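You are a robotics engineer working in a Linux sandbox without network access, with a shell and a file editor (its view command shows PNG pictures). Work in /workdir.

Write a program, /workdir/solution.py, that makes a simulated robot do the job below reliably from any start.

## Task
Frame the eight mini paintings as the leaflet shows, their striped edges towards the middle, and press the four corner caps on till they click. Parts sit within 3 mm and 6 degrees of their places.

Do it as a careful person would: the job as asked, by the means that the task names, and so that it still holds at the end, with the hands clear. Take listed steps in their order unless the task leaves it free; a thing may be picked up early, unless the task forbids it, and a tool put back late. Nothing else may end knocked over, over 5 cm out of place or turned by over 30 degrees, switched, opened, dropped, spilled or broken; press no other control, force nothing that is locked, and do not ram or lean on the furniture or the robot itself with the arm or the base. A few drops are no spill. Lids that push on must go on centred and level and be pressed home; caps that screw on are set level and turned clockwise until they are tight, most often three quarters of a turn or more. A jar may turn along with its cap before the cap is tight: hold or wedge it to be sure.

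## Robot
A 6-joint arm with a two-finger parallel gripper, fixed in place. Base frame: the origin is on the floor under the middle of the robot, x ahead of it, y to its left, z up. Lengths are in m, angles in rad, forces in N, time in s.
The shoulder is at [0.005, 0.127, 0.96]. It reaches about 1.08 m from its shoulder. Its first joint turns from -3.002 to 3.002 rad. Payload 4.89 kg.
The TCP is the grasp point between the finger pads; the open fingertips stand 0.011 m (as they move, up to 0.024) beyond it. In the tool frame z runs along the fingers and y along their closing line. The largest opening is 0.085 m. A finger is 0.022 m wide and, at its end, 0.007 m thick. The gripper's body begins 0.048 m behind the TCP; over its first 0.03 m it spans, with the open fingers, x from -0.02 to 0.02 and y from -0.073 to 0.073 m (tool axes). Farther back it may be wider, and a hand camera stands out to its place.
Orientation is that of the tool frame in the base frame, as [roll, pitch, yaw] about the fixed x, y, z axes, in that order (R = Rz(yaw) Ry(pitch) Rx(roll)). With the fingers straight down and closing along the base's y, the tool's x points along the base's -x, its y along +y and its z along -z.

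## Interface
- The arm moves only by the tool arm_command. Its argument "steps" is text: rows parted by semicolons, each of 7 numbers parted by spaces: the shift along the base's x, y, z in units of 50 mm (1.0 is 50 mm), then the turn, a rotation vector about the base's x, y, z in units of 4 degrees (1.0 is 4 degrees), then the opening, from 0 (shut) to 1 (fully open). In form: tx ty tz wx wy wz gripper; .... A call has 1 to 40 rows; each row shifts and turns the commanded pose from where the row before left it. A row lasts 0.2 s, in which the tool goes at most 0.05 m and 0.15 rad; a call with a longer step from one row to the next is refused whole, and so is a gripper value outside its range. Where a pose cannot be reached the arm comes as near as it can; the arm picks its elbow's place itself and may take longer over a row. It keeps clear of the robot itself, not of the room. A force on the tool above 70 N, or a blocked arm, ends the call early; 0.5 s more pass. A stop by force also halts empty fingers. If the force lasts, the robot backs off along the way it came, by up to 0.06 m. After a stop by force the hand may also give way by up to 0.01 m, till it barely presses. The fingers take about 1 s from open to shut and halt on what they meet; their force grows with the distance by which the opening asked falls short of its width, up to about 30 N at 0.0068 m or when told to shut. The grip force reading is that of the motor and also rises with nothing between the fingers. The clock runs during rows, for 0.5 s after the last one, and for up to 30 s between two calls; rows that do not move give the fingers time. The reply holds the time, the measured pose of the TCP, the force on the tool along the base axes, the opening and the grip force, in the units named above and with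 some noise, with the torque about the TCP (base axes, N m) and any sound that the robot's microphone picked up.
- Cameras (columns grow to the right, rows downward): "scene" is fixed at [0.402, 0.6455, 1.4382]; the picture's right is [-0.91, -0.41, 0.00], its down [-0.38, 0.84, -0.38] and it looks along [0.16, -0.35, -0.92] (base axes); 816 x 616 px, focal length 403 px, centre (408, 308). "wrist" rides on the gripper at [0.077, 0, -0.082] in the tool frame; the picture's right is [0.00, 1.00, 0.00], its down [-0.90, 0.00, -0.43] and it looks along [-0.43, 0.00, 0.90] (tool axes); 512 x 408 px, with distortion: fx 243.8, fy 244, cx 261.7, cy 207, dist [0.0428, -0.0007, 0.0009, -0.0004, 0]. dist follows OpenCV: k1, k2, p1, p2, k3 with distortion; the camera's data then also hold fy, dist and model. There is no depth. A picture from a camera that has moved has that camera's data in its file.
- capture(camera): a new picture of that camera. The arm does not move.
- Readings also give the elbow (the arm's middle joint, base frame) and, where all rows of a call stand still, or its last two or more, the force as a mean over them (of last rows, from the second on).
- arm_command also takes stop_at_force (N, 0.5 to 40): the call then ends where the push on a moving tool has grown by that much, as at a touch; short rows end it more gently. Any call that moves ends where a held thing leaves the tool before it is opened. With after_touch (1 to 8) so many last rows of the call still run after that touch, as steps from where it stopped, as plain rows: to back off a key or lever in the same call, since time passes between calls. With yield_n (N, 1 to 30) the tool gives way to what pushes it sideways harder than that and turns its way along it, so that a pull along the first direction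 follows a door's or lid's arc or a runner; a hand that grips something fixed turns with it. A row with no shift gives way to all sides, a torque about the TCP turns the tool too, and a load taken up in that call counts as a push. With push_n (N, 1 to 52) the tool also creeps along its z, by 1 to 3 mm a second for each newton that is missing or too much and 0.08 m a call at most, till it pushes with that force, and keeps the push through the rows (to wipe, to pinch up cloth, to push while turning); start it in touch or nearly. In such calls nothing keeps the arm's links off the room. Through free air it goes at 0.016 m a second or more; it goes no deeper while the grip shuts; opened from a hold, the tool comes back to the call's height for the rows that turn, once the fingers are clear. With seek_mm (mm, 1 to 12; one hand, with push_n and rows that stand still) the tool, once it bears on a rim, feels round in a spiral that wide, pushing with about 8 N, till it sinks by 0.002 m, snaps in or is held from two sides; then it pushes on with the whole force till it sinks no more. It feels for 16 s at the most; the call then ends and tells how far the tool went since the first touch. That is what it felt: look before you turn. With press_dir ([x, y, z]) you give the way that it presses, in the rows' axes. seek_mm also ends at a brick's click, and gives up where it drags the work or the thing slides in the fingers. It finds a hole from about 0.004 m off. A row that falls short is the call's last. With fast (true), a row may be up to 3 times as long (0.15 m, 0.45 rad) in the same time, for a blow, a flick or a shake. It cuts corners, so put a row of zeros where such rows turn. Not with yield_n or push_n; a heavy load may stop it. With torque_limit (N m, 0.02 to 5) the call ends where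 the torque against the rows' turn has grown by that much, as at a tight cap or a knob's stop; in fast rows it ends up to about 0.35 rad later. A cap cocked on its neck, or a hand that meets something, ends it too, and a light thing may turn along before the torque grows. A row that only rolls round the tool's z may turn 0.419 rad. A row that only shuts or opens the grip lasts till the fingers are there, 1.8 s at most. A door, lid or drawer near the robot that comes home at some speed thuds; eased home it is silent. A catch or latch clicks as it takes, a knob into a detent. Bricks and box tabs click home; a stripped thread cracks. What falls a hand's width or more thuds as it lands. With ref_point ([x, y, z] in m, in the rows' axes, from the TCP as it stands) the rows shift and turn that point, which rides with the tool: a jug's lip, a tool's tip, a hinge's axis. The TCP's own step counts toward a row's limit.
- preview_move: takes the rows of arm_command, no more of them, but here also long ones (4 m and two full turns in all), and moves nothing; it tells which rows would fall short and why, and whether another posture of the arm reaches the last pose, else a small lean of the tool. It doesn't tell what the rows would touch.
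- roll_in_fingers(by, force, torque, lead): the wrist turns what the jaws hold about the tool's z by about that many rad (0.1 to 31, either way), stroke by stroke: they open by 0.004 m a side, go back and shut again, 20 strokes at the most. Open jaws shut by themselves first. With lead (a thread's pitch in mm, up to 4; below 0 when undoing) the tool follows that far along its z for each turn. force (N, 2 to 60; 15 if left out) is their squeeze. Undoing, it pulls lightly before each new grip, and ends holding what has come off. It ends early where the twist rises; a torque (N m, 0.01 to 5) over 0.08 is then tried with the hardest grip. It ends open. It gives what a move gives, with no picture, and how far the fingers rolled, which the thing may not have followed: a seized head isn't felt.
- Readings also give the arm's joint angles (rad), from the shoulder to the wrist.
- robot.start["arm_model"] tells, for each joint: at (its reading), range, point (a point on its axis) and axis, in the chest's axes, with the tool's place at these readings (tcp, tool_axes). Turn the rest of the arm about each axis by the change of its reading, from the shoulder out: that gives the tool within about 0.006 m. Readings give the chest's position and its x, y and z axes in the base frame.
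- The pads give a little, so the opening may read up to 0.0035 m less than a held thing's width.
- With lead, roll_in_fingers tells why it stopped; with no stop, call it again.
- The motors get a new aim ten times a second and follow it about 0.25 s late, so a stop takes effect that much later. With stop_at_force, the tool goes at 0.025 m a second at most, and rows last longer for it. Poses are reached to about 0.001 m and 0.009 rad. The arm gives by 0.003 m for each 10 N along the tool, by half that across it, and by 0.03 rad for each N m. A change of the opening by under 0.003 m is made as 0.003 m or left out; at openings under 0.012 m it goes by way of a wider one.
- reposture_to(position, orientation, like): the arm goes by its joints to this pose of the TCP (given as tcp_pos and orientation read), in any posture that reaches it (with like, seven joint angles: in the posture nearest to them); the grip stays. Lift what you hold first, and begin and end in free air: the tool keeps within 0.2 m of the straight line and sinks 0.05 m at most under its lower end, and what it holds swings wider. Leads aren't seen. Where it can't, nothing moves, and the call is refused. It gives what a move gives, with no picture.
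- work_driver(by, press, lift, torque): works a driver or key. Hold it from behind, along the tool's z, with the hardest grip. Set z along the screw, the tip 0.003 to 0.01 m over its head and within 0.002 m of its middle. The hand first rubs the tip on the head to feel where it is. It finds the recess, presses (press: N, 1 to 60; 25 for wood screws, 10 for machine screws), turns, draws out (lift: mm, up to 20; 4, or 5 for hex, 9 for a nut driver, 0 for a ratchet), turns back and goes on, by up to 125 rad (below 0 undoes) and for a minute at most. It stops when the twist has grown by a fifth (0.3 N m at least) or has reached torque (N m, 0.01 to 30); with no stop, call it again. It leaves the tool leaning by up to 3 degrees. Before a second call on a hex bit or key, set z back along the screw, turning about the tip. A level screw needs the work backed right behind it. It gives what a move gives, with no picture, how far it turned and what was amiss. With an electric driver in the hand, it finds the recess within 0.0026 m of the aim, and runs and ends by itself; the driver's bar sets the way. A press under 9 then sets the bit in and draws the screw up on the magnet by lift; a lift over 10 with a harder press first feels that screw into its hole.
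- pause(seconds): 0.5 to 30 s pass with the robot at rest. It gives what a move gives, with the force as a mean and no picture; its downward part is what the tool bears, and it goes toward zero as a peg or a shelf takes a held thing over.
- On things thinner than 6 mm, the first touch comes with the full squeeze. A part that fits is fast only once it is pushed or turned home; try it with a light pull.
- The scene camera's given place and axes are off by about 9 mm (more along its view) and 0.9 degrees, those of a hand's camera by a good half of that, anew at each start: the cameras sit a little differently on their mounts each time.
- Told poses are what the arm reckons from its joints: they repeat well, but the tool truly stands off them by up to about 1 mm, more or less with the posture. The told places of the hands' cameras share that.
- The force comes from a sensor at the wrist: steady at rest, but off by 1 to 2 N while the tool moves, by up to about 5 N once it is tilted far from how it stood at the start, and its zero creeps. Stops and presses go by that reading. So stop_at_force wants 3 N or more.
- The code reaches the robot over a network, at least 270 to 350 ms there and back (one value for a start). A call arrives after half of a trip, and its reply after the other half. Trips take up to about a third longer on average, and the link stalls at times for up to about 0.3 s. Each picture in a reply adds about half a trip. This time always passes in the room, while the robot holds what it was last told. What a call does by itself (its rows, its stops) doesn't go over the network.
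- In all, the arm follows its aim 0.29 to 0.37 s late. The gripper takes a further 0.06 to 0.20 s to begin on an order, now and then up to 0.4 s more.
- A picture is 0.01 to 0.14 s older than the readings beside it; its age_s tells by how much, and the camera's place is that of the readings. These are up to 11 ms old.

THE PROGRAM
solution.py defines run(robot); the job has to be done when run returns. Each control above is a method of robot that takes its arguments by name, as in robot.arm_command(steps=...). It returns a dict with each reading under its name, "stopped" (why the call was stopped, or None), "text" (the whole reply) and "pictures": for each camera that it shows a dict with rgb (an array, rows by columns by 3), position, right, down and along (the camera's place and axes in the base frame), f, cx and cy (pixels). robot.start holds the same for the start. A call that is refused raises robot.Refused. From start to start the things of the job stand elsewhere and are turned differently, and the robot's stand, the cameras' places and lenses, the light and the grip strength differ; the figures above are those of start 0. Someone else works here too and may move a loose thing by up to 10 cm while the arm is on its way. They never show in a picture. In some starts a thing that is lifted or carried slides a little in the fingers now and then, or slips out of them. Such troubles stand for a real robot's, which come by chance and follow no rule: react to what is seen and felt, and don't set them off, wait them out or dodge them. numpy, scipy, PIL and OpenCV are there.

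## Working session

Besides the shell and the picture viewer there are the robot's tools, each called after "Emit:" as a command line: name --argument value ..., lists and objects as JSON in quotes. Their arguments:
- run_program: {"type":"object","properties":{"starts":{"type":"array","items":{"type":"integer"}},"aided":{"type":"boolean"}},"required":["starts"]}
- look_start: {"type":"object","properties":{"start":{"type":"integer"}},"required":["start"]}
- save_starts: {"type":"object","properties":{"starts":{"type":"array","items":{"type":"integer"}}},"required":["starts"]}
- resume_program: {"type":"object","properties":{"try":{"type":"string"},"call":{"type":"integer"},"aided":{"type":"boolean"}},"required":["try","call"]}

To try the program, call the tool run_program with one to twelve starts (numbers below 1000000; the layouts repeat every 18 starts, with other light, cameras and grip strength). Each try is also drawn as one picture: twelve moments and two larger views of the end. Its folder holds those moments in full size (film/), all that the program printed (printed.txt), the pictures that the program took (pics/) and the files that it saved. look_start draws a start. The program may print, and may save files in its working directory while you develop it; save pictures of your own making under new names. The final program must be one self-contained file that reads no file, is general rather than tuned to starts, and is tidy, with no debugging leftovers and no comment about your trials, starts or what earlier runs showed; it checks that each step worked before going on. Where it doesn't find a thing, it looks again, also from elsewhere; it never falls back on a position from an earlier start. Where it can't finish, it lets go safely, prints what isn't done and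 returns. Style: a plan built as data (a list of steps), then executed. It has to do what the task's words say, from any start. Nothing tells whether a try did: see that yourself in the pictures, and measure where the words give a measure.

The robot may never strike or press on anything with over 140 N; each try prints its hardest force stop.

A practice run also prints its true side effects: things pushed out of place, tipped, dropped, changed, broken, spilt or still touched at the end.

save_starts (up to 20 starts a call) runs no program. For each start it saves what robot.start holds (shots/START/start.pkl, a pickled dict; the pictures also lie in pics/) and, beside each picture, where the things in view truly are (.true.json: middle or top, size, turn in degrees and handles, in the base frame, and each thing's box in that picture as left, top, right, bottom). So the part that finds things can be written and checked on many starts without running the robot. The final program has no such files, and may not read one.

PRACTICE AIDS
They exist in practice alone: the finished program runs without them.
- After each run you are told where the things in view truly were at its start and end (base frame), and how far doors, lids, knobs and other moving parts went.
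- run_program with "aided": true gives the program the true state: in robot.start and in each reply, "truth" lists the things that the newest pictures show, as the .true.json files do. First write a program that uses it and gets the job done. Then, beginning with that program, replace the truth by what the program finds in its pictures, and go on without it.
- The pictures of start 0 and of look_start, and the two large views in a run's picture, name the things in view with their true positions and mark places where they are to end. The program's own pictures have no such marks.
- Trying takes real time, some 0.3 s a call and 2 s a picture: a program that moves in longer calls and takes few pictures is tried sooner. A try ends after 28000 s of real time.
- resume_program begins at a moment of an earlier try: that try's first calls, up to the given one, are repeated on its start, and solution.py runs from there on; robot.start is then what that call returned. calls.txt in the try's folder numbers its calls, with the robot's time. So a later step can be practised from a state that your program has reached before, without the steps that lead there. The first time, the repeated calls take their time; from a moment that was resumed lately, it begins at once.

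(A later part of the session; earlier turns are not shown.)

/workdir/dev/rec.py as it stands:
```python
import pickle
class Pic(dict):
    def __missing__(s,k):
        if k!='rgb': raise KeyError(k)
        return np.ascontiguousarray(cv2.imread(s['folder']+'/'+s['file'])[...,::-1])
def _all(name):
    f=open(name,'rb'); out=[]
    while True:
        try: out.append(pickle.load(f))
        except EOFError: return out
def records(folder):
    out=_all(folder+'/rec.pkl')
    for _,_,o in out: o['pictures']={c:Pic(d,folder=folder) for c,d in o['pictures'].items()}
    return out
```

Emit:
run_program --starts '[64,65,66,67,68,69,70,71,72,73,74,75]'

```text
start 64: the program ran to its end; ended at 1083 s after 513 calls; force stops 0; side effects: none; picture: runs/027_start64/film.png
truly, at the start (base frame, m): backing board middle [0.492, 0.191, 0.772], turned 91.0 degrees; mini painting middle [0.592, -0.082, 0.757], turned -144.0 degrees; mini painting middle [0.528, 0.556, 0.757], turned -133.0 degrees; mini painting middle [0.631, 0.433, 0.757], turned 38.0 degrees; mini painting middle [0.572, -0.206, 0.757], turned 179.0 degrees; mini painting middle [0.766, -0.13, 0.754], turned 2.0 degrees; mini painting middle [0.441, 0.553, 0.757], turned -136.0 degrees; mini painting middle [0.435, -0.173, 0.757], turned 119.0 degrees; mini painting middle [0.447, 0.424, 0.757], turned -48.0 degrees; long frame rail middle [0.667, 0.165, 0.759], turned -90.0 degrees; short frame rail middle [0.693, 0.525, 0.759], turned 88.0 degrees; long frame rail middle [0.719, 0.165, 0.759], turned -90.0 degrees; short frame rail middle [0.69, -0.198, 0.759], turned -97.0 degrees; corner cap middle [0.744, 0.353, 0.756], turned -105.0 degrees; corner cap middle [0.624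, 0.541, 0.756], turned -86.0 degrees; corner cap middle [0.438, -0.031, 0.756], turned 168.0 degrees
truly, at the end (base frame, m): backing board middle [0.492, 0.191, 0.772], turned 91.0 degrees; mini painting middle [0.524, 0.291, 0.775], turned -89.0 degrees; mini painting middle [0.525, 0.224, 0.775], turned -89.0 degrees; mini painting middle [0.526, 0.159, 0.775], turned -89.0 degrees; mini painting middle [0.527, 0.093, 0.775], turned -90.0 degrees; mini painting middle [0.457, 0.29, 0.775], turned -89.0 degrees; mini painting middle [0.459, 0.224, 0.775], turned -89.0 degrees; mini painting middle [0.46, 0.158, 0.775], turned -88.0 degrees; mini painting middle [0.46, 0.092, 0.775], turned -89.0 degrees; long frame rail middle [0.577, 0.192, 0.777], turned -89.0 degrees; short frame rail middle [0.489, 0.342, 0.777], turned 1.0 degrees; long frame rail middle [0.409, 0.19, 0.777], turned -89.0 degrees; short frame rail middle [0.495, 0.041, 0.777], turned 1.0 degrees; corner cap middle [0.574, 0.343, 0.795], turned -103.0 degrees; corner cap middle [0.406, 0.34, 0.795], turned -86.0 degrees; corner cap middle [0.411, 0.04, 0.795], turned -173.0 degrees
The paintings are framed and all four caps have clicked.

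start 65: the program ran to its end; ended at 1268 s after 561 calls; force stops 0; side effects: none; picture: runs/027_start65/film.png
truly, at the start (base frame, m): backing board middle [0.597, 0.341, 0.772], turned 93.0 degrees; mini painting middle [0.576, -0.049, 0.756], turned -113.0 degrees; mini painting middle [0.828, 0.658, 0.757], turned -161.0 degrees; mini painting middle [0.72, 0.698, 0.757], turned 19.0 degrees; mini painting middle [0.655, 0.104, 0.757], turned 90.0 degrees; mini painting middle [0.558, 0.107, 0.757], turned -82.0 degrees; mini painting middle [0.513, 0.668, 0.755], turned -172.0 degrees; mini painting middle [0.751, 0.015, 0.757], turned 23.0 degrees; mini painting middle [0.656, 0.59, 0.757], turned 172.0 degrees; long frame rail middle [0.767, 0.365, 0.759], turned -90.0 degrees; short frame rail middle [0.703, 0.803, 0.75], turned -2.0 degrees; long frame rail middle [0.819, 0.365, 0.759], turned -90.0 degrees; short frame rail middle [0.81, 0.07, 0.759], turned -90.0 degrees; corner cap middle [0.704, 0.53, 0.756], turned 179.0 degrees; corner cap middle [0.619, 0.722, 0.756], turned 85.0 degrees; corner cap middle [0.769, 0.163, 0.756], turned 75.0 degrees
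truly, at the end (base frame, m): backing board middle [0.597, 0.341, 0.772], turned 93.0 degrees; mini painting middle [0.626, 0.443, 0.775], turned -87.0 degrees; mini painting middle [0.63, 0.376, 0.775], turned -87.0 degrees; mini painting middle [0.633, 0.31, 0.775], turned -87.0 degrees; mini painting middle [0.636, 0.244, 0.775], turned -87.0 degrees; mini painting middle [0.56, 0.438, 0.775], turned -87.0 degrees; mini painting middle [0.562, 0.372, 0.775], turned -87.0 degrees; mini painting middle [0.566, 0.307, 0.775], turned -87.0 degrees; mini painting middle [0.569, 0.241, 0.775], turned -87.0 degrees; long frame rail middle [0.682, 0.346, 0.777], turned -87.0 degrees; short frame rail middle [0.59, 0.492, 0.777], turned 3.0 degrees; long frame rail middle [0.513, 0.337, 0.777], turned -87.0 degrees; short frame rail middle [0.605, 0.192, 0.777], turned 3.0 degrees; corner cap middle [0.674, 0.495, 0.795], turned -177.0 degrees; corner cap middle [0.506, 0.487, 0.795], turned 72.0 degrees; corner cap middle [0.689, 0.196, 0.795], turned 78.0 degrees
The paintings are framed and all four caps have clicked.

start 66: the simulator could not run this start; take another

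start 67: the simulator could not run this start; take another

start 68: the program ran to its end; ended at 1482 s after 646 calls; force stops 0; side effects: none; picture: runs/027_start68/film.png
truly, at the start (base frame, m): backing board middle [0.53, 0.315, 0.772], turned -90.0 degrees; mini painting middle [0.435, 0.07, 0.757], turned -75.0 degrees; mini painting middle [0.534, 0.732, 0.756], turned 21.0 degrees; mini painting middle [0.574, 0.539, 0.757], turned 135.0 degrees; mini painting middle [0.489, -0.026, 0.757], turned -62.0 degrees; mini painting middle [0.525, -0.108, 0.754], turned -87.0 degrees; mini painting middle [0.422, 0.606, 0.757], turned -145.0 degrees; mini painting middle [0.579, 0.085, 0.757], turned -12.0 degrees; mini painting middle [0.547, 0.633, 0.757], turned 86.0 degrees; long frame rail middle [0.667, 0.315, 0.759], turned -90.0 degrees; short frame rail middle [0.695, 0.709, 0.759], turned 174.0 degrees; long frame rail middle [0.719, 0.315, 0.759], turned -90.0 degrees; short frame rail middle [0.76, -0.015, 0.756], turned 83.0 degrees; corner cap middle [0.78, 0.499, 0.747], turned 72.0 degrees; corner cap middle [0.694, 0.643, 0.756], turned -68.0 degrees; corner cap middle [0.603, -0.025, 0.756], turned 10.0 degrees
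truly, at the end (base frame, m): backing board middle [0.556, 0.298, 0.772], turned -90.0 degrees; mini painting middle [0.589, 0.397, 0.775], turned -90.0 degrees; mini painting middle [0.589, 0.332, 0.775], turned -90.0 degrees; mini painting middle [0.589, 0.265, 0.775], turned -90.0 degrees; mini painting middle [0.588, 0.2, 0.775], turned -90.0 degrees; mini painting middle [0.522, 0.396, 0.775], turned -91.0 degrees; mini painting middle [0.523, 0.331, 0.775], turned -90.0 degrees; mini painting middle [0.522, 0.266, 0.775], turned -90.0 degrees; mini painting middle [0.522, 0.2, 0.775], turned -90.0 degrees; long frame rail middle [0.64, 0.298, 0.777], turned -90.0 degrees; short frame rail middle [0.555, 0.448, 0.777], turned 180.0 degrees; long frame rail middle [0.471, 0.298, 0.777], turned -90.0 degrees; short frame rail middle [0.555, 0.148, 0.777], turned -180.0 degrees; corner cap middle [0.64, 0.448, 0.795], turned 12.0 degrees; corner cap middle [0.472, 0.448, 0.795], turned -69.0 degrees; corner cap middle [0.471, 0.148, 0.795], turned 25.0 degrees
Trying the far rail again: the fingers met something above it.
Trying the far rail again: the fingers met something above it.
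Trying the far rail again: the fingers met something above it.
Trying the far rail again: the fingers met something above it.
Trying the far rail again: the fingers met something above it.
Trying the far rail again: the fingers met something above it.
Trying the far rail again: the fingers met something above it.
The paintings are framed and all four caps have clicked.

start 69: the program did not end by itself; ended at 154 s after 73 calls; force stops 0; side effects: none; picture: runs/027_start69/film.png
truly, at the start (base frame, m): backing board middle [0.509, 0.208, 0.772], turned 96.0 degrees; mini painting middle [0.64, -0.016, 0.757], turned -47.0 degrees; mini painting middle [0.544, 0.581, 0.757], turned -163.0 degrees; mini painting middle [0.412, 0.472, 0.755], turned -24.0 degrees; mini painting middle [0.554, -0.088, 0.757], turned -134.0 degrees; mini painting middle [0.434, -0.211, 0.753], turned -89.0 degrees; mini painting middle [0.423, 0.638, 0.754], turned 99.0 degrees; mini painting middle [0.603, -0.197, 0.757], turned -32.0 degrees; mini painting middle [0.555, 0.46, 0.757], turned 0.0 degrees; long frame rail middle [0.667, 0.215, 0.759], turned -90.0 degrees; short frame rail middle [0.705, 0.55, 0.759], turned -2.0 degrees; long frame rail middle [0.719, 0.215, 0.759], turned -90.0 degrees; short frame rail middle [0.71, -0.08, 0.759], turned -90.0 degrees; corner cap middle [0.605, 0.494, 0.756], turned -109.0 degrees; corner cap middle [0.629, 0.41, 0.756], turned 149.0 degrees; corner cap middle [0.405, -0.134, 0.748], turned -111.0 degrees
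truly, at the end (base frame, m): backing board middle [0.509, 0.208, 0.772], turned 96.0 degrees; mini painting middle [0.544, 0.581, 0.757], turned -163.0 degrees; mini painting middle [0.412, 0.472, 0.755], turned -24.0 degrees; mini painting middle [0.423, 0.638, 0.754], turned 99.0 degrees; mini painting middle [0.603, -0.197, 0.757], turned -32.0 degrees; mini painting middle [0.555, 0.46, 0.757], turned 0.0 degrees; long frame rail middle [0.667, 0.215, 0.759], turned -90.0 degrees; short frame rail middle [0.705, 0.55, 0.759], turned -2.0 degrees; long frame rail middle [0.719, 0.215, 0.759], turned -90.0 degrees; short frame rail middle [0.71, -0.08, 0.759], turned -90.0 degrees; corner cap middle [0.605, 0.494, 0.756], turned -109.0 degrees; framing board middle [0.585, 0.215, 0.744], turned -90.0 degrees

start 70: the program ran to its end; ended at 1057 s after 513 calls; force stops 0; side effects: none; picture: runs/027_start70/film.png
truly, at the start (base frame, m): backing board middle [0.58, 0.265, 0.772], turned -90.0 degrees; mini painting middle [0.505, 0.049, 0.757], turned 120.0 degrees; mini painting middle [0.575, 0.682, 0.756], turned 39.0 degrees; mini painting middle [0.52, 0.537, 0.757], turned -27.0 degrees; mini painting middle [0.64, -0.152, 0.755], turned 13.0 degrees; mini painting middle [0.546, -0.101, 0.757], turned 45.0 degrees; mini painting middle [0.67, 0.623, 0.757], turned -46.0 degrees; mini painting middle [0.456, -0.051, 0.754], turned 175.0 degrees; mini painting middle [0.677, 0.501, 0.757], turned -2.0 degrees; long frame rail middle [0.717, 0.265, 0.759], turned -90.0 degrees; short frame rail middle [0.76, 0.56, 0.759], turned -90.0 degrees; long frame rail middle [0.769, 0.265, 0.759], turned -90.0 degrees; short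 frame rail middle [0.791, -0.069, 0.759], turned 21.0 degrees; corner cap middle [0.461, 0.612, 0.747], turned -38.0 degrees; corner cap middle [0.508, 0.597, 0.756], turned -108.0 degrees; corner cap middle [0.669, -0.003, 0.756], turned -40.0 degrees
truly, at the end (base frame, m): backing board middle [0.58, 0.265, 0.772], turned -90.0 degrees; mini painting middle [0.613, 0.364, 0.775], turned -90.0 degrees; mini painting middle [0.614, 0.299, 0.775], turned -90.0 degrees; mini painting middle [0.613, 0.232, 0.775], turned -90.0 degrees; mini painting middle [0.613, 0.167, 0.775], turned -90.0 degrees; mini painting middle [0.548, 0.364, 0.775], turned -90.0 degrees; mini painting middle [0.547, 0.298, 0.775], turned -90.0 degrees; mini painting middle [0.547, 0.233, 0.775], turned -90.0 degrees; mini painting middle [0.547, 0.166, 0.775], turned -91.0 degrees; long frame rail middle [0.664, 0.265, 0.777], turned -90.0 degrees; short frame rail middle [0.58, 0.415, 0.777], turned -180.0 degrees; long frame rail middle [0.496, 0.265, 0.777], turned -90.0 degrees; short frame rail middle [0.58, 0.115, 0.777], turned 0.0 degrees; corner cap middle [0.496, 0.415, 0.795], turned -8.0 degrees; corner cap middle [0.664, 0.415, 0.795], turned -124.0 degrees; corner cap middle [0.664, 0.115, 0.795], turned -24.0 degrees
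The paintings are framed and all four caps have clicked.

start 71: the simulator could not run this start; take another

start 72: the program ran to its end; ended at 1546 s after 701 calls; force stops 0; side effects: none; picture: runs/027_start72/film.png
truly, at the start (base frame, m): backing board middle [0.531, 0.354, 0.772], turned -91.0 degrees; mini painting middle [0.629, 0.083, 0.757], turned -23.0 degrees; mini painting middle [0.564, 0.688, 0.757], turned 89.0 degrees; mini painting middle [0.479, 0.577, 0.757], turned 134.0 degrees; mini painting middle [0.567, -0.005, 0.757], turned 4.0 degrees; mini painting middle [0.49, 0.066, 0.757], turned 177.0 degrees; mini painting middle [0.756, 0.718, 0.757], turned 146.0 degrees; mini painting middle [0.408, 0.111, 0.756], turned 116.0 degrees; mini painting middle [0.654, 0.773, 0.754], turned 4.0 degrees; long frame rail middle [0.668, 0.351, 0.759], turned -91.0 degrees; short frame rail middle [0.701, 0.626, 0.759], turned 168.0 degrees; long frame rail middle [0.72, 0.349, 0.759], turned -91.0 degrees; short frame rail middle [0.704, 0.055, 0.759], turned -91.0 degrees; corner cap middle [0.647, 0.562, 0.756], turned -51.0 degrees; corner cap middle [0.551, 0.61, 0.756], turned 141.0 degrees; corner cap middle [0.63, -0.052, 0.756], turned 137.0 degrees
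truly, at the end (base frame, m): backing board middle [0.532, 0.354, 0.772], turned -91.0 degrees; mini painting middle [0.567, 0.453, 0.775], turned -92.0 degrees; mini painting middle [0.566, 0.387, 0.775], turned -92.0 degrees; mini painting middle [0.564, 0.321, 0.775], turned -91.0 degrees; mini painting middle [0.562, 0.254, 0.775], turned -92.0 degrees; mini painting middle [0.501, 0.454, 0.775], turned -90.0 degrees; mini painting middle [0.5, 0.389, 0.775], turned -91.0 degrees; mini painting middle [0.498, 0.322, 0.775], turned -91.0 degrees; mini painting middle [0.497, 0.256, 0.775], turned -91.0 degrees; long frame rail middle [0.616, 0.352, 0.777], turned -91.0 degrees; short frame rail middle [0.535, 0.504, 0.777], turned 179.0 degrees; long frame rail middle [0.448, 0.356, 0.777], turned -91.0 degrees; short frame rail middle [0.528, 0.204, 0.777], turned -1.0 degrees; corner cap middle [0.619, 0.502, 0.795], turned -53.0 degrees; corner cap middle [0.451, 0.506, 0.795], turned 103.0 degrees; corner cap middle [0.444, 0.206, 0.795], turned 166.0 degrees
Trying the near left cap again: it does not go into its seat.
The paintings are framed and all four caps have clicked.

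start 73: the program ran to its end; ended at 1304 s after 574 calls; force stops 0; side effects: none; picture: runs/027_start73/film.png
truly, at the start (base frame, m): backing board middle [0.63, 0.165, 0.772], turned -90.0 degrees; mini painting middle [0.563, -0.067, 0.757], turned -76.0 degrees; mini painting middle [0.648, 0.566, 0.757], turned 145.0 degrees; mini painting middle [0.514, 0.38, 0.756], turned 42.0 degrees; mini painting middle [0.669, -0.248, 0.756], turned -66.0 degrees; mini painting middle [0.638, -0.066, 0.757], turned -178.0 degrees; mini painting middle [0.545, 0.532, 0.757], turned -105.0 degrees; mini painting middle [0.515, -0.217, 0.756], turned 31.0 degrees; mini painting middle [0.606, 0.421, 0.757], turned 67.0 degrees; long frame rail middle [0.767, 0.165, 0.759], turned -90.0 degrees; short frame rail middle [0.81, 0.46, 0.759], turned -90.0 degrees; long frame rail middle [0.819, 0.165, 0.759], turned -90.0 degrees; short frame rail middle [0.87, -0.239, 0.753], turned -123.0 degrees; corner cap middle [0.692, 0.449, 0.756], turned 123.0 degrees; corner cap middle [0.757, 0.418, 0.756], turned -90.0 degrees; corner cap middle [0.786, -0.026, 0.756], turned 49.0 degrees
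truly, at the end (base frame, m): backing board middle [0.631, 0.165, 0.772], turned -90.0 degrees; mini painting middle [0.664, 0.263, 0.775], turned -90.0 degrees; mini painting middle [0.664, 0.198, 0.775], turned -90.0 degrees; mini painting middle [0.664, 0.132, 0.775], turned -90.0 degrees; mini painting middle [0.664, 0.065, 0.775], turned -90.0 degrees; mini painting middle [0.598, 0.264, 0.775], turned -90.0 degrees; mini painting middle [0.598, 0.197, 0.775], turned -90.0 degrees; mini painting middle [0.598, 0.132, 0.775], turned -90.0 degrees; mini painting middle [0.597, 0.066, 0.775], turned -89.0 degrees; long frame rail middle [0.714, 0.164, 0.777], turned -90.0 degrees; short frame rail middle [0.631, 0.315, 0.777], turned 180.0 degrees; long frame rail middle [0.546, 0.165, 0.777], turned -90.0 degrees; short frame rail middle [0.63, 0.015, 0.777], turned 180.0 degrees; corner cap middle [0.547, 0.315, 0.795], turned 108.0 degrees; corner cap middle [0.715, 0.315, 0.795], turned -89.0 degrees; corner cap middle [0.714, 0.015, 0.795], turned 49.0 degrees
Trying the near right cap again: it slipped out of the fingers.
The paintings are framed and all four caps have clicked.

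start 74: the program ran to its end; ended at 1202 s after 570 calls; force stops 0; side effects: none; picture: runs/027_start74/film.png
truly, at the start (base frame, m): backing board middle [0.521, 0.198, 0.772], turned 91.0 degrees; mini painting middle [0.414, -0.036, 0.754], turned 118.0 degrees; mini painting middle [0.682, 0.382, 0.757], turned 168.0 degrees; mini painting middle [0.508, 0.406, 0.757], turned -114.0 degrees; mini painting middle [0.527, -0.236, 0.757], turned -81.0 degrees; mini painting middle [0.511, -0.112, 0.757], turned -167.0 degrees; mini painting middle [0.438, 0.525, 0.757], turned -149.0 degrees; mini painting middle [0.436, -0.214, 0.757], turned 1.0 degrees; mini painting middle [0.6, 0.475, 0.757], turned -31.0 degrees; long frame rail middle [0.674, 0.172, 0.759], turned -90.0 degrees; short frame rail middle [0.712, 0.549, 0.759], turned 8.0 degrees; long frame rail middle [0.726, 0.172, 0.759], turned -90.0 degrees; short frame rail middle [0.66, -0.25, 0.758], turned -56.0 degrees; corner cap middle [0.535, 0.477, 0.756], turned -66.0 degrees; corner cap middle [0.537, 0.567, 0.756], turned -42.0 degrees; corner cap middle [0.787, -0.093, 0.747], turned 74.0 degrees
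truly, at the end (base frame, m): backing board middle [0.522, 0.198, 0.772], turned 91.0 degrees; mini painting middle [0.553, 0.297, 0.775], turned -89.0 degrees; mini painting middle [0.554, 0.231, 0.775], turned -89.0 degrees; mini painting middle [0.555, 0.165, 0.775], turned -90.0 degrees; mini painting middle [0.557, 0.099, 0.775], turned -90.0 degrees; mini painting middle [0.488, 0.296, 0.775], turned -89.0 degrees; mini painting middle [0.488, 0.23, 0.775], turned -89.0 degrees; mini painting middle [0.489, 0.164, 0.775], turned -90.0 degrees; mini painting middle [0.49, 0.099, 0.775], turned -89.0 degrees; long frame rail middle [0.606, 0.199, 0.777], turned -89.0 degrees; short frame rail middle [0.52, 0.348, 0.777], turned 1.0 degrees; long frame rail middle [0.438, 0.197, 0.777], turned -89.0 degrees; short frame rail middle [0.523, 0.048, 0.777], turned 1.0 degrees; corner cap middle [0.604, 0.349, 0.795], turned -81.0 degrees; corner cap middle [0.436, 0.347, 0.795], turned -56.0 degrees; corner cap middle [0.44, 0.047, 0.795], turned 98.0 degrees
Trying the green painting again: it is no longer where it was.
The paintings are framed and all four caps have clicked.

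start 75: the simulator could not run this start; take another
```

```bash
cd /workdir; ls -d runs/027*; ls -la runs/027_start69; cat runs/027_start69/printed.txt; tail -8 runs/027_start69/calls.txt | cut -c1-250; free -g; nproc; cat /sys/fs/cgroup/memory.max /sys/fs/cgroup/memory.events /sys/fs/cgroup/memory.peak 2>/dev/null; df -h /workdir; du -sh runs; for s in 66 67 71 75; do ls -la runs/027_start$s 2>/dev/null; done
```

```text
runs/027_start64
runs/027_start65
runs/027_start66
runs/027_start67
runs/027_start68
runs/027_start69
runs/027_start70
runs/027_start71
runs/027_start72
runs/027_start73
runs/027_start74
runs/027_start75
total 1364
drwxr-xr-x  4 agent agent    4096 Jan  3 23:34 .
drwxr-xr-x 39 agent agent    4096 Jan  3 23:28 ..
-rw-r--r--  1 agent agent    1488 Jan  1  1970 calls.txt
drwxr-xr-x  2 agent agent    4096 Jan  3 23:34 film
-rw-r--r--  1 agent agent 1289644 Jan  1  1970 film.png
drwxr-xr-x  2 agent agent    4096 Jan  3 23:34 pics
-rw-r--r--  1 agent agent       0 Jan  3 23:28 printed.txt
-rw-r--r--  1 agent agent   83094 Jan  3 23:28 solution.py
66 141.6 s arm_command
67 141.9 s capture
68 146.3 s arm_command
69 146.8 s capture
70 150.8 s arm_command
71 151.3 s capture
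72 153.4 s arm_command
73 153.9 s capture
               total        used        free      shared  buff/cache   available
Mem:               3           0           3           0           0           3
Swap:              0           0           0
2
Filesystem      Size  Used Avail Use% Mounted on
/dev/vda        252G  4.2G   77G   6% /
2.8G	runs
total 108
drwxr-xr-x  4 agent agent  4096 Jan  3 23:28 .
drwxr-xr-x 39 agent agent  4096 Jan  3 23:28 ..
drwxr-xr-x  2 agent agent 12288 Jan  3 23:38 .link
drwxr-xr-x  2 agent agent  4096 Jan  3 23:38 pics
-rw-r--r--  1 agent agent     0 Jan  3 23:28 printed.txt
-rw-r--r--  1 agent agent 83094 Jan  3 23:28 solution.py
total 108
drwxr-xr-x  4 agent agent  4096 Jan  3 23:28 .
drwxr-xr-x 39 agent agent  4096 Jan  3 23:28 ..
drwxr-xr-x  2 agent agent 12288 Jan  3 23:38 .link
drwxr-xr-x  2 agent agent  4096 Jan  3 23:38 pics
-rw-r--r--  1 agent agent     0 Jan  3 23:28 printed.txt
-rw-r--r--  1 agent agent 83094 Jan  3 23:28 solution.py
total 108
drwxr-xr-x  4 agent agent  4096 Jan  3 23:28 .
drwxr-xr-x 39 agent agent  4096 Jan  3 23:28 ..
drwxr-xr-x  2 agent agent 12288 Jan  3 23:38 .link
drwxr-xr-x  2 agent agent  4096 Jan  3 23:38 pics
-rw-r--r--  1 agent agent     0 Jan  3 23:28 printed.txt
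-rw-r--r--  1 agent agent 83094 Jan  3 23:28 solution.py
total 108
drwxr-xr-x  4 agent agent  4096 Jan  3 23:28 .
drwxr-xr-x 39 agent agent  4096 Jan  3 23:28 ..
drwxr-xr-x  2 agent agent 12288 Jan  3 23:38 .link
drwxr-xr-x  2 agent agent  4096 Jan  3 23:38 pics
-rw-r--r--  1 agent agent     0 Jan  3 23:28 printed.txt
-rw-r--r--  1 agent agent 83094 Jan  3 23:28 solution.py
```

View /workdir/runs/027_start69/film.png

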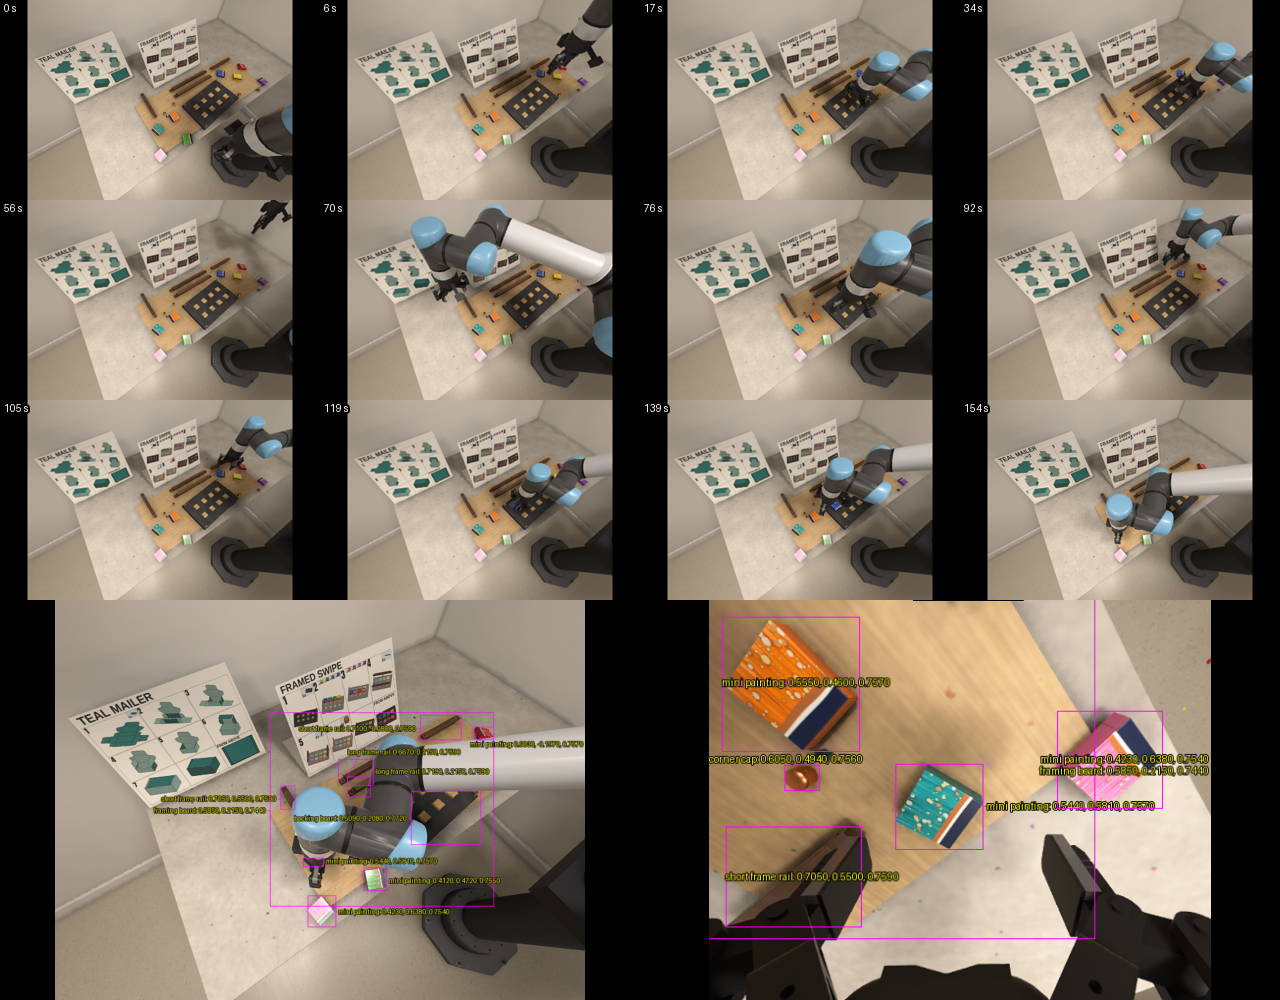

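```bash
cd /workdir && cat dev/replay.py dev/lib.py dev/trace.py
```

```text
# exec after lib.py: rebuild eye/board from a try's records
exec(open('/workdir/dev/rec.py').read())
import re
class Try:
    def __init__(s,folder):
        s.folder=glob.glob('/workdir/runs/'+folder)[0]; s.R=records(s.folder); s.log=open(s.folder+'/log.txt').read().split('\n'); s.eye=Eye()
        s.states=_all(s.folder+'/states.pkl'); s.eye=Eye(**s.states[0][1]); s.at(0)
    def at(s,i):
        n,e,B,names,mid,leaf=([x for x in s.states if x[0]<=i] or s.states[:1])[-1]
        s.board=Board(B); s.board.filled=[x for x in PAINTING_SEATS+RAIL_SEATS+CAP_SEATS if x.name in names]
        L=None
        if leaf: L=Leaflet.__new__(Leaflet); vars(L).update(leaf)
        s.around=Surroundings(mid,L); return s.board
    def last(s,i): return next(s.R[k][2] for k in range(i,-1,-1) if 'tcp_pos' in s.R[k][2])
    def tool(s,i): o=s.last(i); return pose(Rotation.from_euler('xyz',o['orientation']).as_matrix(),o['tcp_pos'])
    def view(s,i): v=View(s.R[i][2]['pictures']['wrist'],s.eye,s.last(i)['gripper_width']); v.d=s.R[i][2]['pictures']['wrist']; v.truth=s.R[i][2].get('truth'); v.i=i; return v
    def views(s,i,n=3): return [s.view(k) for k in [k for k in range(i,0,-1) if s.R[k][0]=='capture'][:n][::-1]]
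    def lines(s,pat): return [(int(l[1:].split()[0]),l) for l in s.log if re.search(pat,l) and l[:1]=='[']
    def seat(s,i):
        name=[l for n,l in s.lines('=====') if n<i][-1].split('===== ')[1]; S=PAINTING_SEATS+RAIL_SEATS+CAP_SEATS
        k=[x.name for x in S].index(name); s.board.filled=S[:k]; return S[k]
def draw_edges(v,E,at,k=2):
    im=cv2.resize(bgr(v),None,fx=k,fy=k,interpolation=cv2.INTER_CUBIC)
    for e in E:
        for p,m in zip(e.found,e.misses(at)): cv2.circle(im,tuple(np.round(((p+.5)*k-.5)*16).astype(int)),24,(0,255,0) if abs(m)<.7 else (0,0,255) if m>0 else (255,0,0),-1,cv2.LINE_AA,4)
    return im
import glob,pickle,sys,time,os
for _f in sorted(glob.glob('/workdir/src/*.py')): exec(compile(open(_f).read(),_f,'exec'))
np.set_printoptions(precision=2,suppress=True,linewidth=200)
def angle_between(a, b):
    return np.degrees(np.arccos(np.clip(unit(a) @ unit(b), -1, 1)))
def load(f,eye):
    d=pickle.load(open(f,'rb')); v=View(d,eye,d.get('w')); v.d=d; v.name=f
    if eye.mount is None: eye.mount=inv(pose(d['R'],d['p']))@v.told
    return v
def mont(ims,cols,out='/workdir/tmp/a.png'):
    h=max(i.shape[0] for i in ims); w=max(i.shape[1] for i in ims)
    ims=[cv2.copyMakeBorder(np.ascontiguousarray(i),0,h-i.shape[0],0,w-i.shape[1],0) for i in ims]
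    while len(ims)%cols: ims.append(ims[0]*0)
    cv2.imwrite(out,np.vstack([np.hstack(ims[i:i+cols]) for i in range(0,len(ims),cols)]))
def bgr(v): return np.ascontiguousarray(v.d['rgb'][:,:,::-1])
NAMES='blue teal green yellow purple pink red orange'.split()
def dataset(s):
    fix,mount,zoom,B=pickle.load(open(f'/workdir/data/cal{s}.pk','rb'))
    e=Eye(fix,mount,zoom); Board(B).balance_colours([load(f'/workdir/data/{s}/k{i}.pkl',e) for i in range(5)])
    return e,B,pickle.load(open(f'/workdir/data/{s}/truth.pkl','rb'))
def col(v,X):
    uv=v.project(X); ok=sample(v.clear,uv,cv2.INTER_NEAREST)>0
    return sample(v.rgb,uv)[ok]
def overlay(v,kind,at,size=240,text='',rgb=None):
    px=v.project(np.vstack(kind.placed(at))); c=(px.max(0)+px.min(0))/2; h=(px.max(0)-px.min(0)).max()/2*1.15+8
    k=size/2/h; A=np.array([[k,0,size/2-k*c[0]],[0,k,size/2-k*c[1]]])
    im=cv2.warpAffine(np.clip(v.rgb[...,::-1],0,255).astype(np.uint8),A,(size,size),flags=cv2.INTER_CUBIC)
    for p in v.project(apply(at,outline(v,at,kind.solids,max(1.5,4/k)).points)):
        cv2.circle(im,tuple(np.round((A@[*p,1])*16).astype(int)),8,(0,255,0),-1,cv2.LINE_AA,4)
    cv2.putText(im,text,(2,12),0,.42,(255,255,0),1); return im


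# ---- development tracing
import pickle, builtins, traceback, time as _time
np.set_printoptions(precision=2,suppress=True,linewidth=220)
_log=open('log.txt','w'); _state={'n':0,'t':0,'k':0}
def print(*a,**k): builtins.print('[%d %.0fs]'%(_state['n'],_state['t']),*a,file=_log,flush=True)
def angle_between(a, b):
    return np.degrees(np.arccos(np.clip(unit(a) @ unit(b), -1, 1)))
def _p(at): return '(%.4f %.4f %.4f yaw %.1f tilt %.1f)'%(*at[:3,3],heading(at[:3,0]),angle_between(at[:3,2],UP))
def _d(a,b):
    m=as_step(inv(a)@b); return '%s mm %s deg'%(m[:3]*1000,np.degrees(m[3:]))
def _overlay(v,solids,at,size=300):
    px=np.clip(v.project(np.vstack([apply(at,s) for s in solids])),0,[512,408]); c=(px.max(0)+px.min(0))/2; h=(px.max(0)-px.min(0)).max()/2*1.15+25
    k=size/2/h; A=np.array([[k,0,size/2-k*c[0]],[0,k,size/2-k*c[1]]])
    im=cv2.warpAffine(np.clip(v.rgb[...,::-1],0,255).astype(np.uint8),A,(size,size),flags=cv2.INTER_CUBIC)
    for p in v.project(apply(at,outline(v,at,solids,max(1.5,4/k)).points)):
        cv2.circle(im,tuple(np.round((A@[*p,1])*16).astype(int)),8,(0,255,0),-1,cv2.LINE_AA,4)
    return im
def _save(name,views,solids,at):
    ims=[_overlay(v,solids,at) for v in views]; cv2.putText(ims[0],'%d %s'%(_state['n'],name),(2,12),0,.45,(255,255,0),1)
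    cv2.imwrite('dbg_%04d_%s.jpg'%(_state['n'],name),np.hstack(ims))
def _slim(o):
    o=dict(o); P={}
    for c,d in (o.get('pictures') or {}).items():
        P[c]={a:b for a,b in d.items() if a!='rgb'}; P[c]['file']='im_%04d_%s.png'%(_state['n'],c)
        cv2.imwrite(P[c]['file'],np.asarray(d['rgb'])[...,::-1],[cv2.IMWRITE_PNG_COMPRESSION,1])
    o['pictures']=P; return o
class _Rec:
    def __init__(s,r):
        s.r=r; s.start=r.start; s.Refused=r.Refused; s.f=open('rec.pkl','wb'); pickle.dump(('start',{},_slim(r.start)),s.f)
    def __getattr__(s,name):
        def call(**k):
            o=getattr(s.r,name)(**k); _state['n']+=1; _state['t']=o.get('time',_state['t']); _state['truth']=o.get('truth',[])
            pickle.dump((name,k,_slim(o)),s.f); s.f.flush()
            extra={a:b for a,b in o.items() if a not in('time','tcp_pos','orientation','contact_force','torque','gripper_width','grip_force','stopped','text','pictures','joint angles','elbow','chest position','chest axes','truth','mean force') and not a.startswith('joints allow')}
            if name!='capture' and (o['stopped'] or o.get('heard') or k.get('stop_at_force',0)>6 or 'push_n' in k or norm(o['contact_force'])>6):
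                print('   ',{a:b for a,b in k.items() if a!='steps'},o['tcp_pos'],'F',o['contact_force'],'T',o['torque'],'w',o['gripper_width'],str(o['stopped'])[:42],o.get('heard',''),o.get('mean force',''))
            return o
        return call
def _wrap(cls,name,after=None,before=None):
    f=getattr(cls,name) if cls else globals()[name]
    def g(*a,**k):
        b=before(*a,**k) if before else None
        r=f(*a,**k)
        if after: after(r,b,*a,**k)
        return r
    setattr(cls,name,g) if cls else globals().__setitem__(name,g)
for _c in (Painting,Rail,Cap):
    _wrap(_c,'measure',lambda r,b,s,v,*_:(print('  measure',s.name,_p(r.at),'share %.2f'%r.share,_truth(s,r.at)),_save('measure',v,s.solids,r.at)))
_wrap(Kind,'fitted',lambda r,b,s,v,g,*a,**k:_state.update(last=(r,s,v,g)))
_wrap(Board,'fitted',lambda r,b,s,v,g,*a,**k:(print('  board',_d(s.at,r.at),'share %.2f'%r.share,len(v))))
_wrap(Board,'calibrate',lambda r,b,s,v:print('calibrate',r,_p(s.at),_d(np.eye(4),v[0].eye.fix),v[0].eye.zoom))
_wrap(None,'spot_leaflet',lambda r,b,*a:print('leaflet',r and (_p(inv(r.frame)),r.slope,r.ridge,r.sides)))
_wrap(Workplace,'survey',None,lambda s:print('survey'))
_wrap(Workplace,'examine',None,lambda s,k,r,*a:print(' examine',k.name,_p(r)))
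def _mv(r,b,*a):
    g=r.grasp; h=inv(g.frame)@g.tool
    print('  move final',r.final,'cost %.1f/%.1f'%(g.cost,r.cost),'lean %.0f'%np.degrees(np.arcsin(-h[2,0])),'tcp',h[:3,3]*1000,'slack %.0f'%((g.opening-g.width)*1000),'roll %.0f/%.0f'%(roll_of(g.tool),roll_of(tool_for(g,r.goal))),'tooltilt %.0f/%.0f'%(angle_between(g.tool[:3,2],-UP),angle_between(tool_for(g,r.goal)[:3,2],-UP)),'goal',_p(r.goal),'cpu %.1f'%(_time.process_time()-b))
_wrap(None,'choose_move',_mv,lambda *a:_time.process_time())
def _truth(kind,at):
    key={'Painting':'mini painting','Cap':'corner cap'}.get(type(kind).__name__) or kind.name.replace(' ',' frame ')
    c=[t for t in _state.get('truth',[]) if t['name']==key]
    if not c: return ''
    t=min(c,key=lambda t:norm(t['centre']-at[:3,3])); e=t['centre']-at[:3,3]
    return '' if norm(e)>0.03 else 'TRUE-est %s yaw %.1f tilt %s'%(e*1000,wrap(t['yaw']-heading(at[:3,0]),90),t['tilt'])
def _pk(r,b,*a):
    f,s,v,g=_state['last']; print('  picked; precheck %.1f mm'%(norm((g-f.at)[:3,3])*1000),'share %.2f'%f.share,'w %.4f'%a[0].arm.width)
_wrap(Framer,'pick',_pk)
def _cl(r,b,s,v):
    s=s.arm; m=as_step(s.in_hand@inv(b)); print('  in hand',(s.in_hand-b)[:3,3]*1000,np.degrees(m[3:]),'share %.2f prior %.2f'%(s.held.fitted([v],s.held_at,[0]*6,()).share,s.held.fitted([v],s.tool@b,[0]*6,()).share),'toolx',s.tool[:2,0],_truth(s.held,s.tool@b)); _save('hand',[v],s.held.solids,s.held_at)
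_wrap(Framer,'check_load',_cl,lambda s,v:s.arm.in_hand.copy())
def _ls(r,b,s,seat,v):
    f=_state['last'][0]; (r or f.share>.4 or len(v)==2) and print('  sits',seat.name,r,_d(s.board.at@seat.at,f.at),'share %.2f'%f.share,seat.kind.right_way(v,f.at))
    if not r and len(v)==2: _save('notsit',v,seat.kind.solids,f.at)
_wrap(Framer,'looks_seated',_ls)
_wrap(Framer,'feed_in',lambda r,b,s,seat:print('  fed',r,'calls',_state['n']-b,np.array(s.off_seat(seat)[:2])*1000),lambda *a:_state['n'])
_wrap(Framer,'fit_part',None,lambda s,st,*a:print('=====',st.name))
_wrap(Framer,'let_go',None,lambda s,*a:s.arm.held and print('  let go at',(inv(s.board.at)@s.arm.held_at)[:3,3]*1000))
_wrap(Arm,'settle',lambda r,b,s,g:print('  settled after',_state['n']-b,_d(g,s.tool)),lambda *a:_state['n'])
def _dump(s,*a):
    pickle.dump((_state['n'],vars(s.arm.eye),s.board.at,[x.name for x in s.board.filled],s.around.middle,s.around.leaflet and vars(s.around.leaflet)),_sf); _sf.flush()
_sf=open('states.pkl','wb')
for _n in ('examine','survey','sits','check_load'): _wrap(Workplace if hasattr(Workplace,_n) else Framer,_n,None,_dump)
_run=run
def run(robot):
    try: _run(_Rec(robot))
    except Exception: print(traceback.format_exc()); builtins.print('EXC',traceback.format_exc()[-300:])
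    print('cpu',_time.process_time())
```

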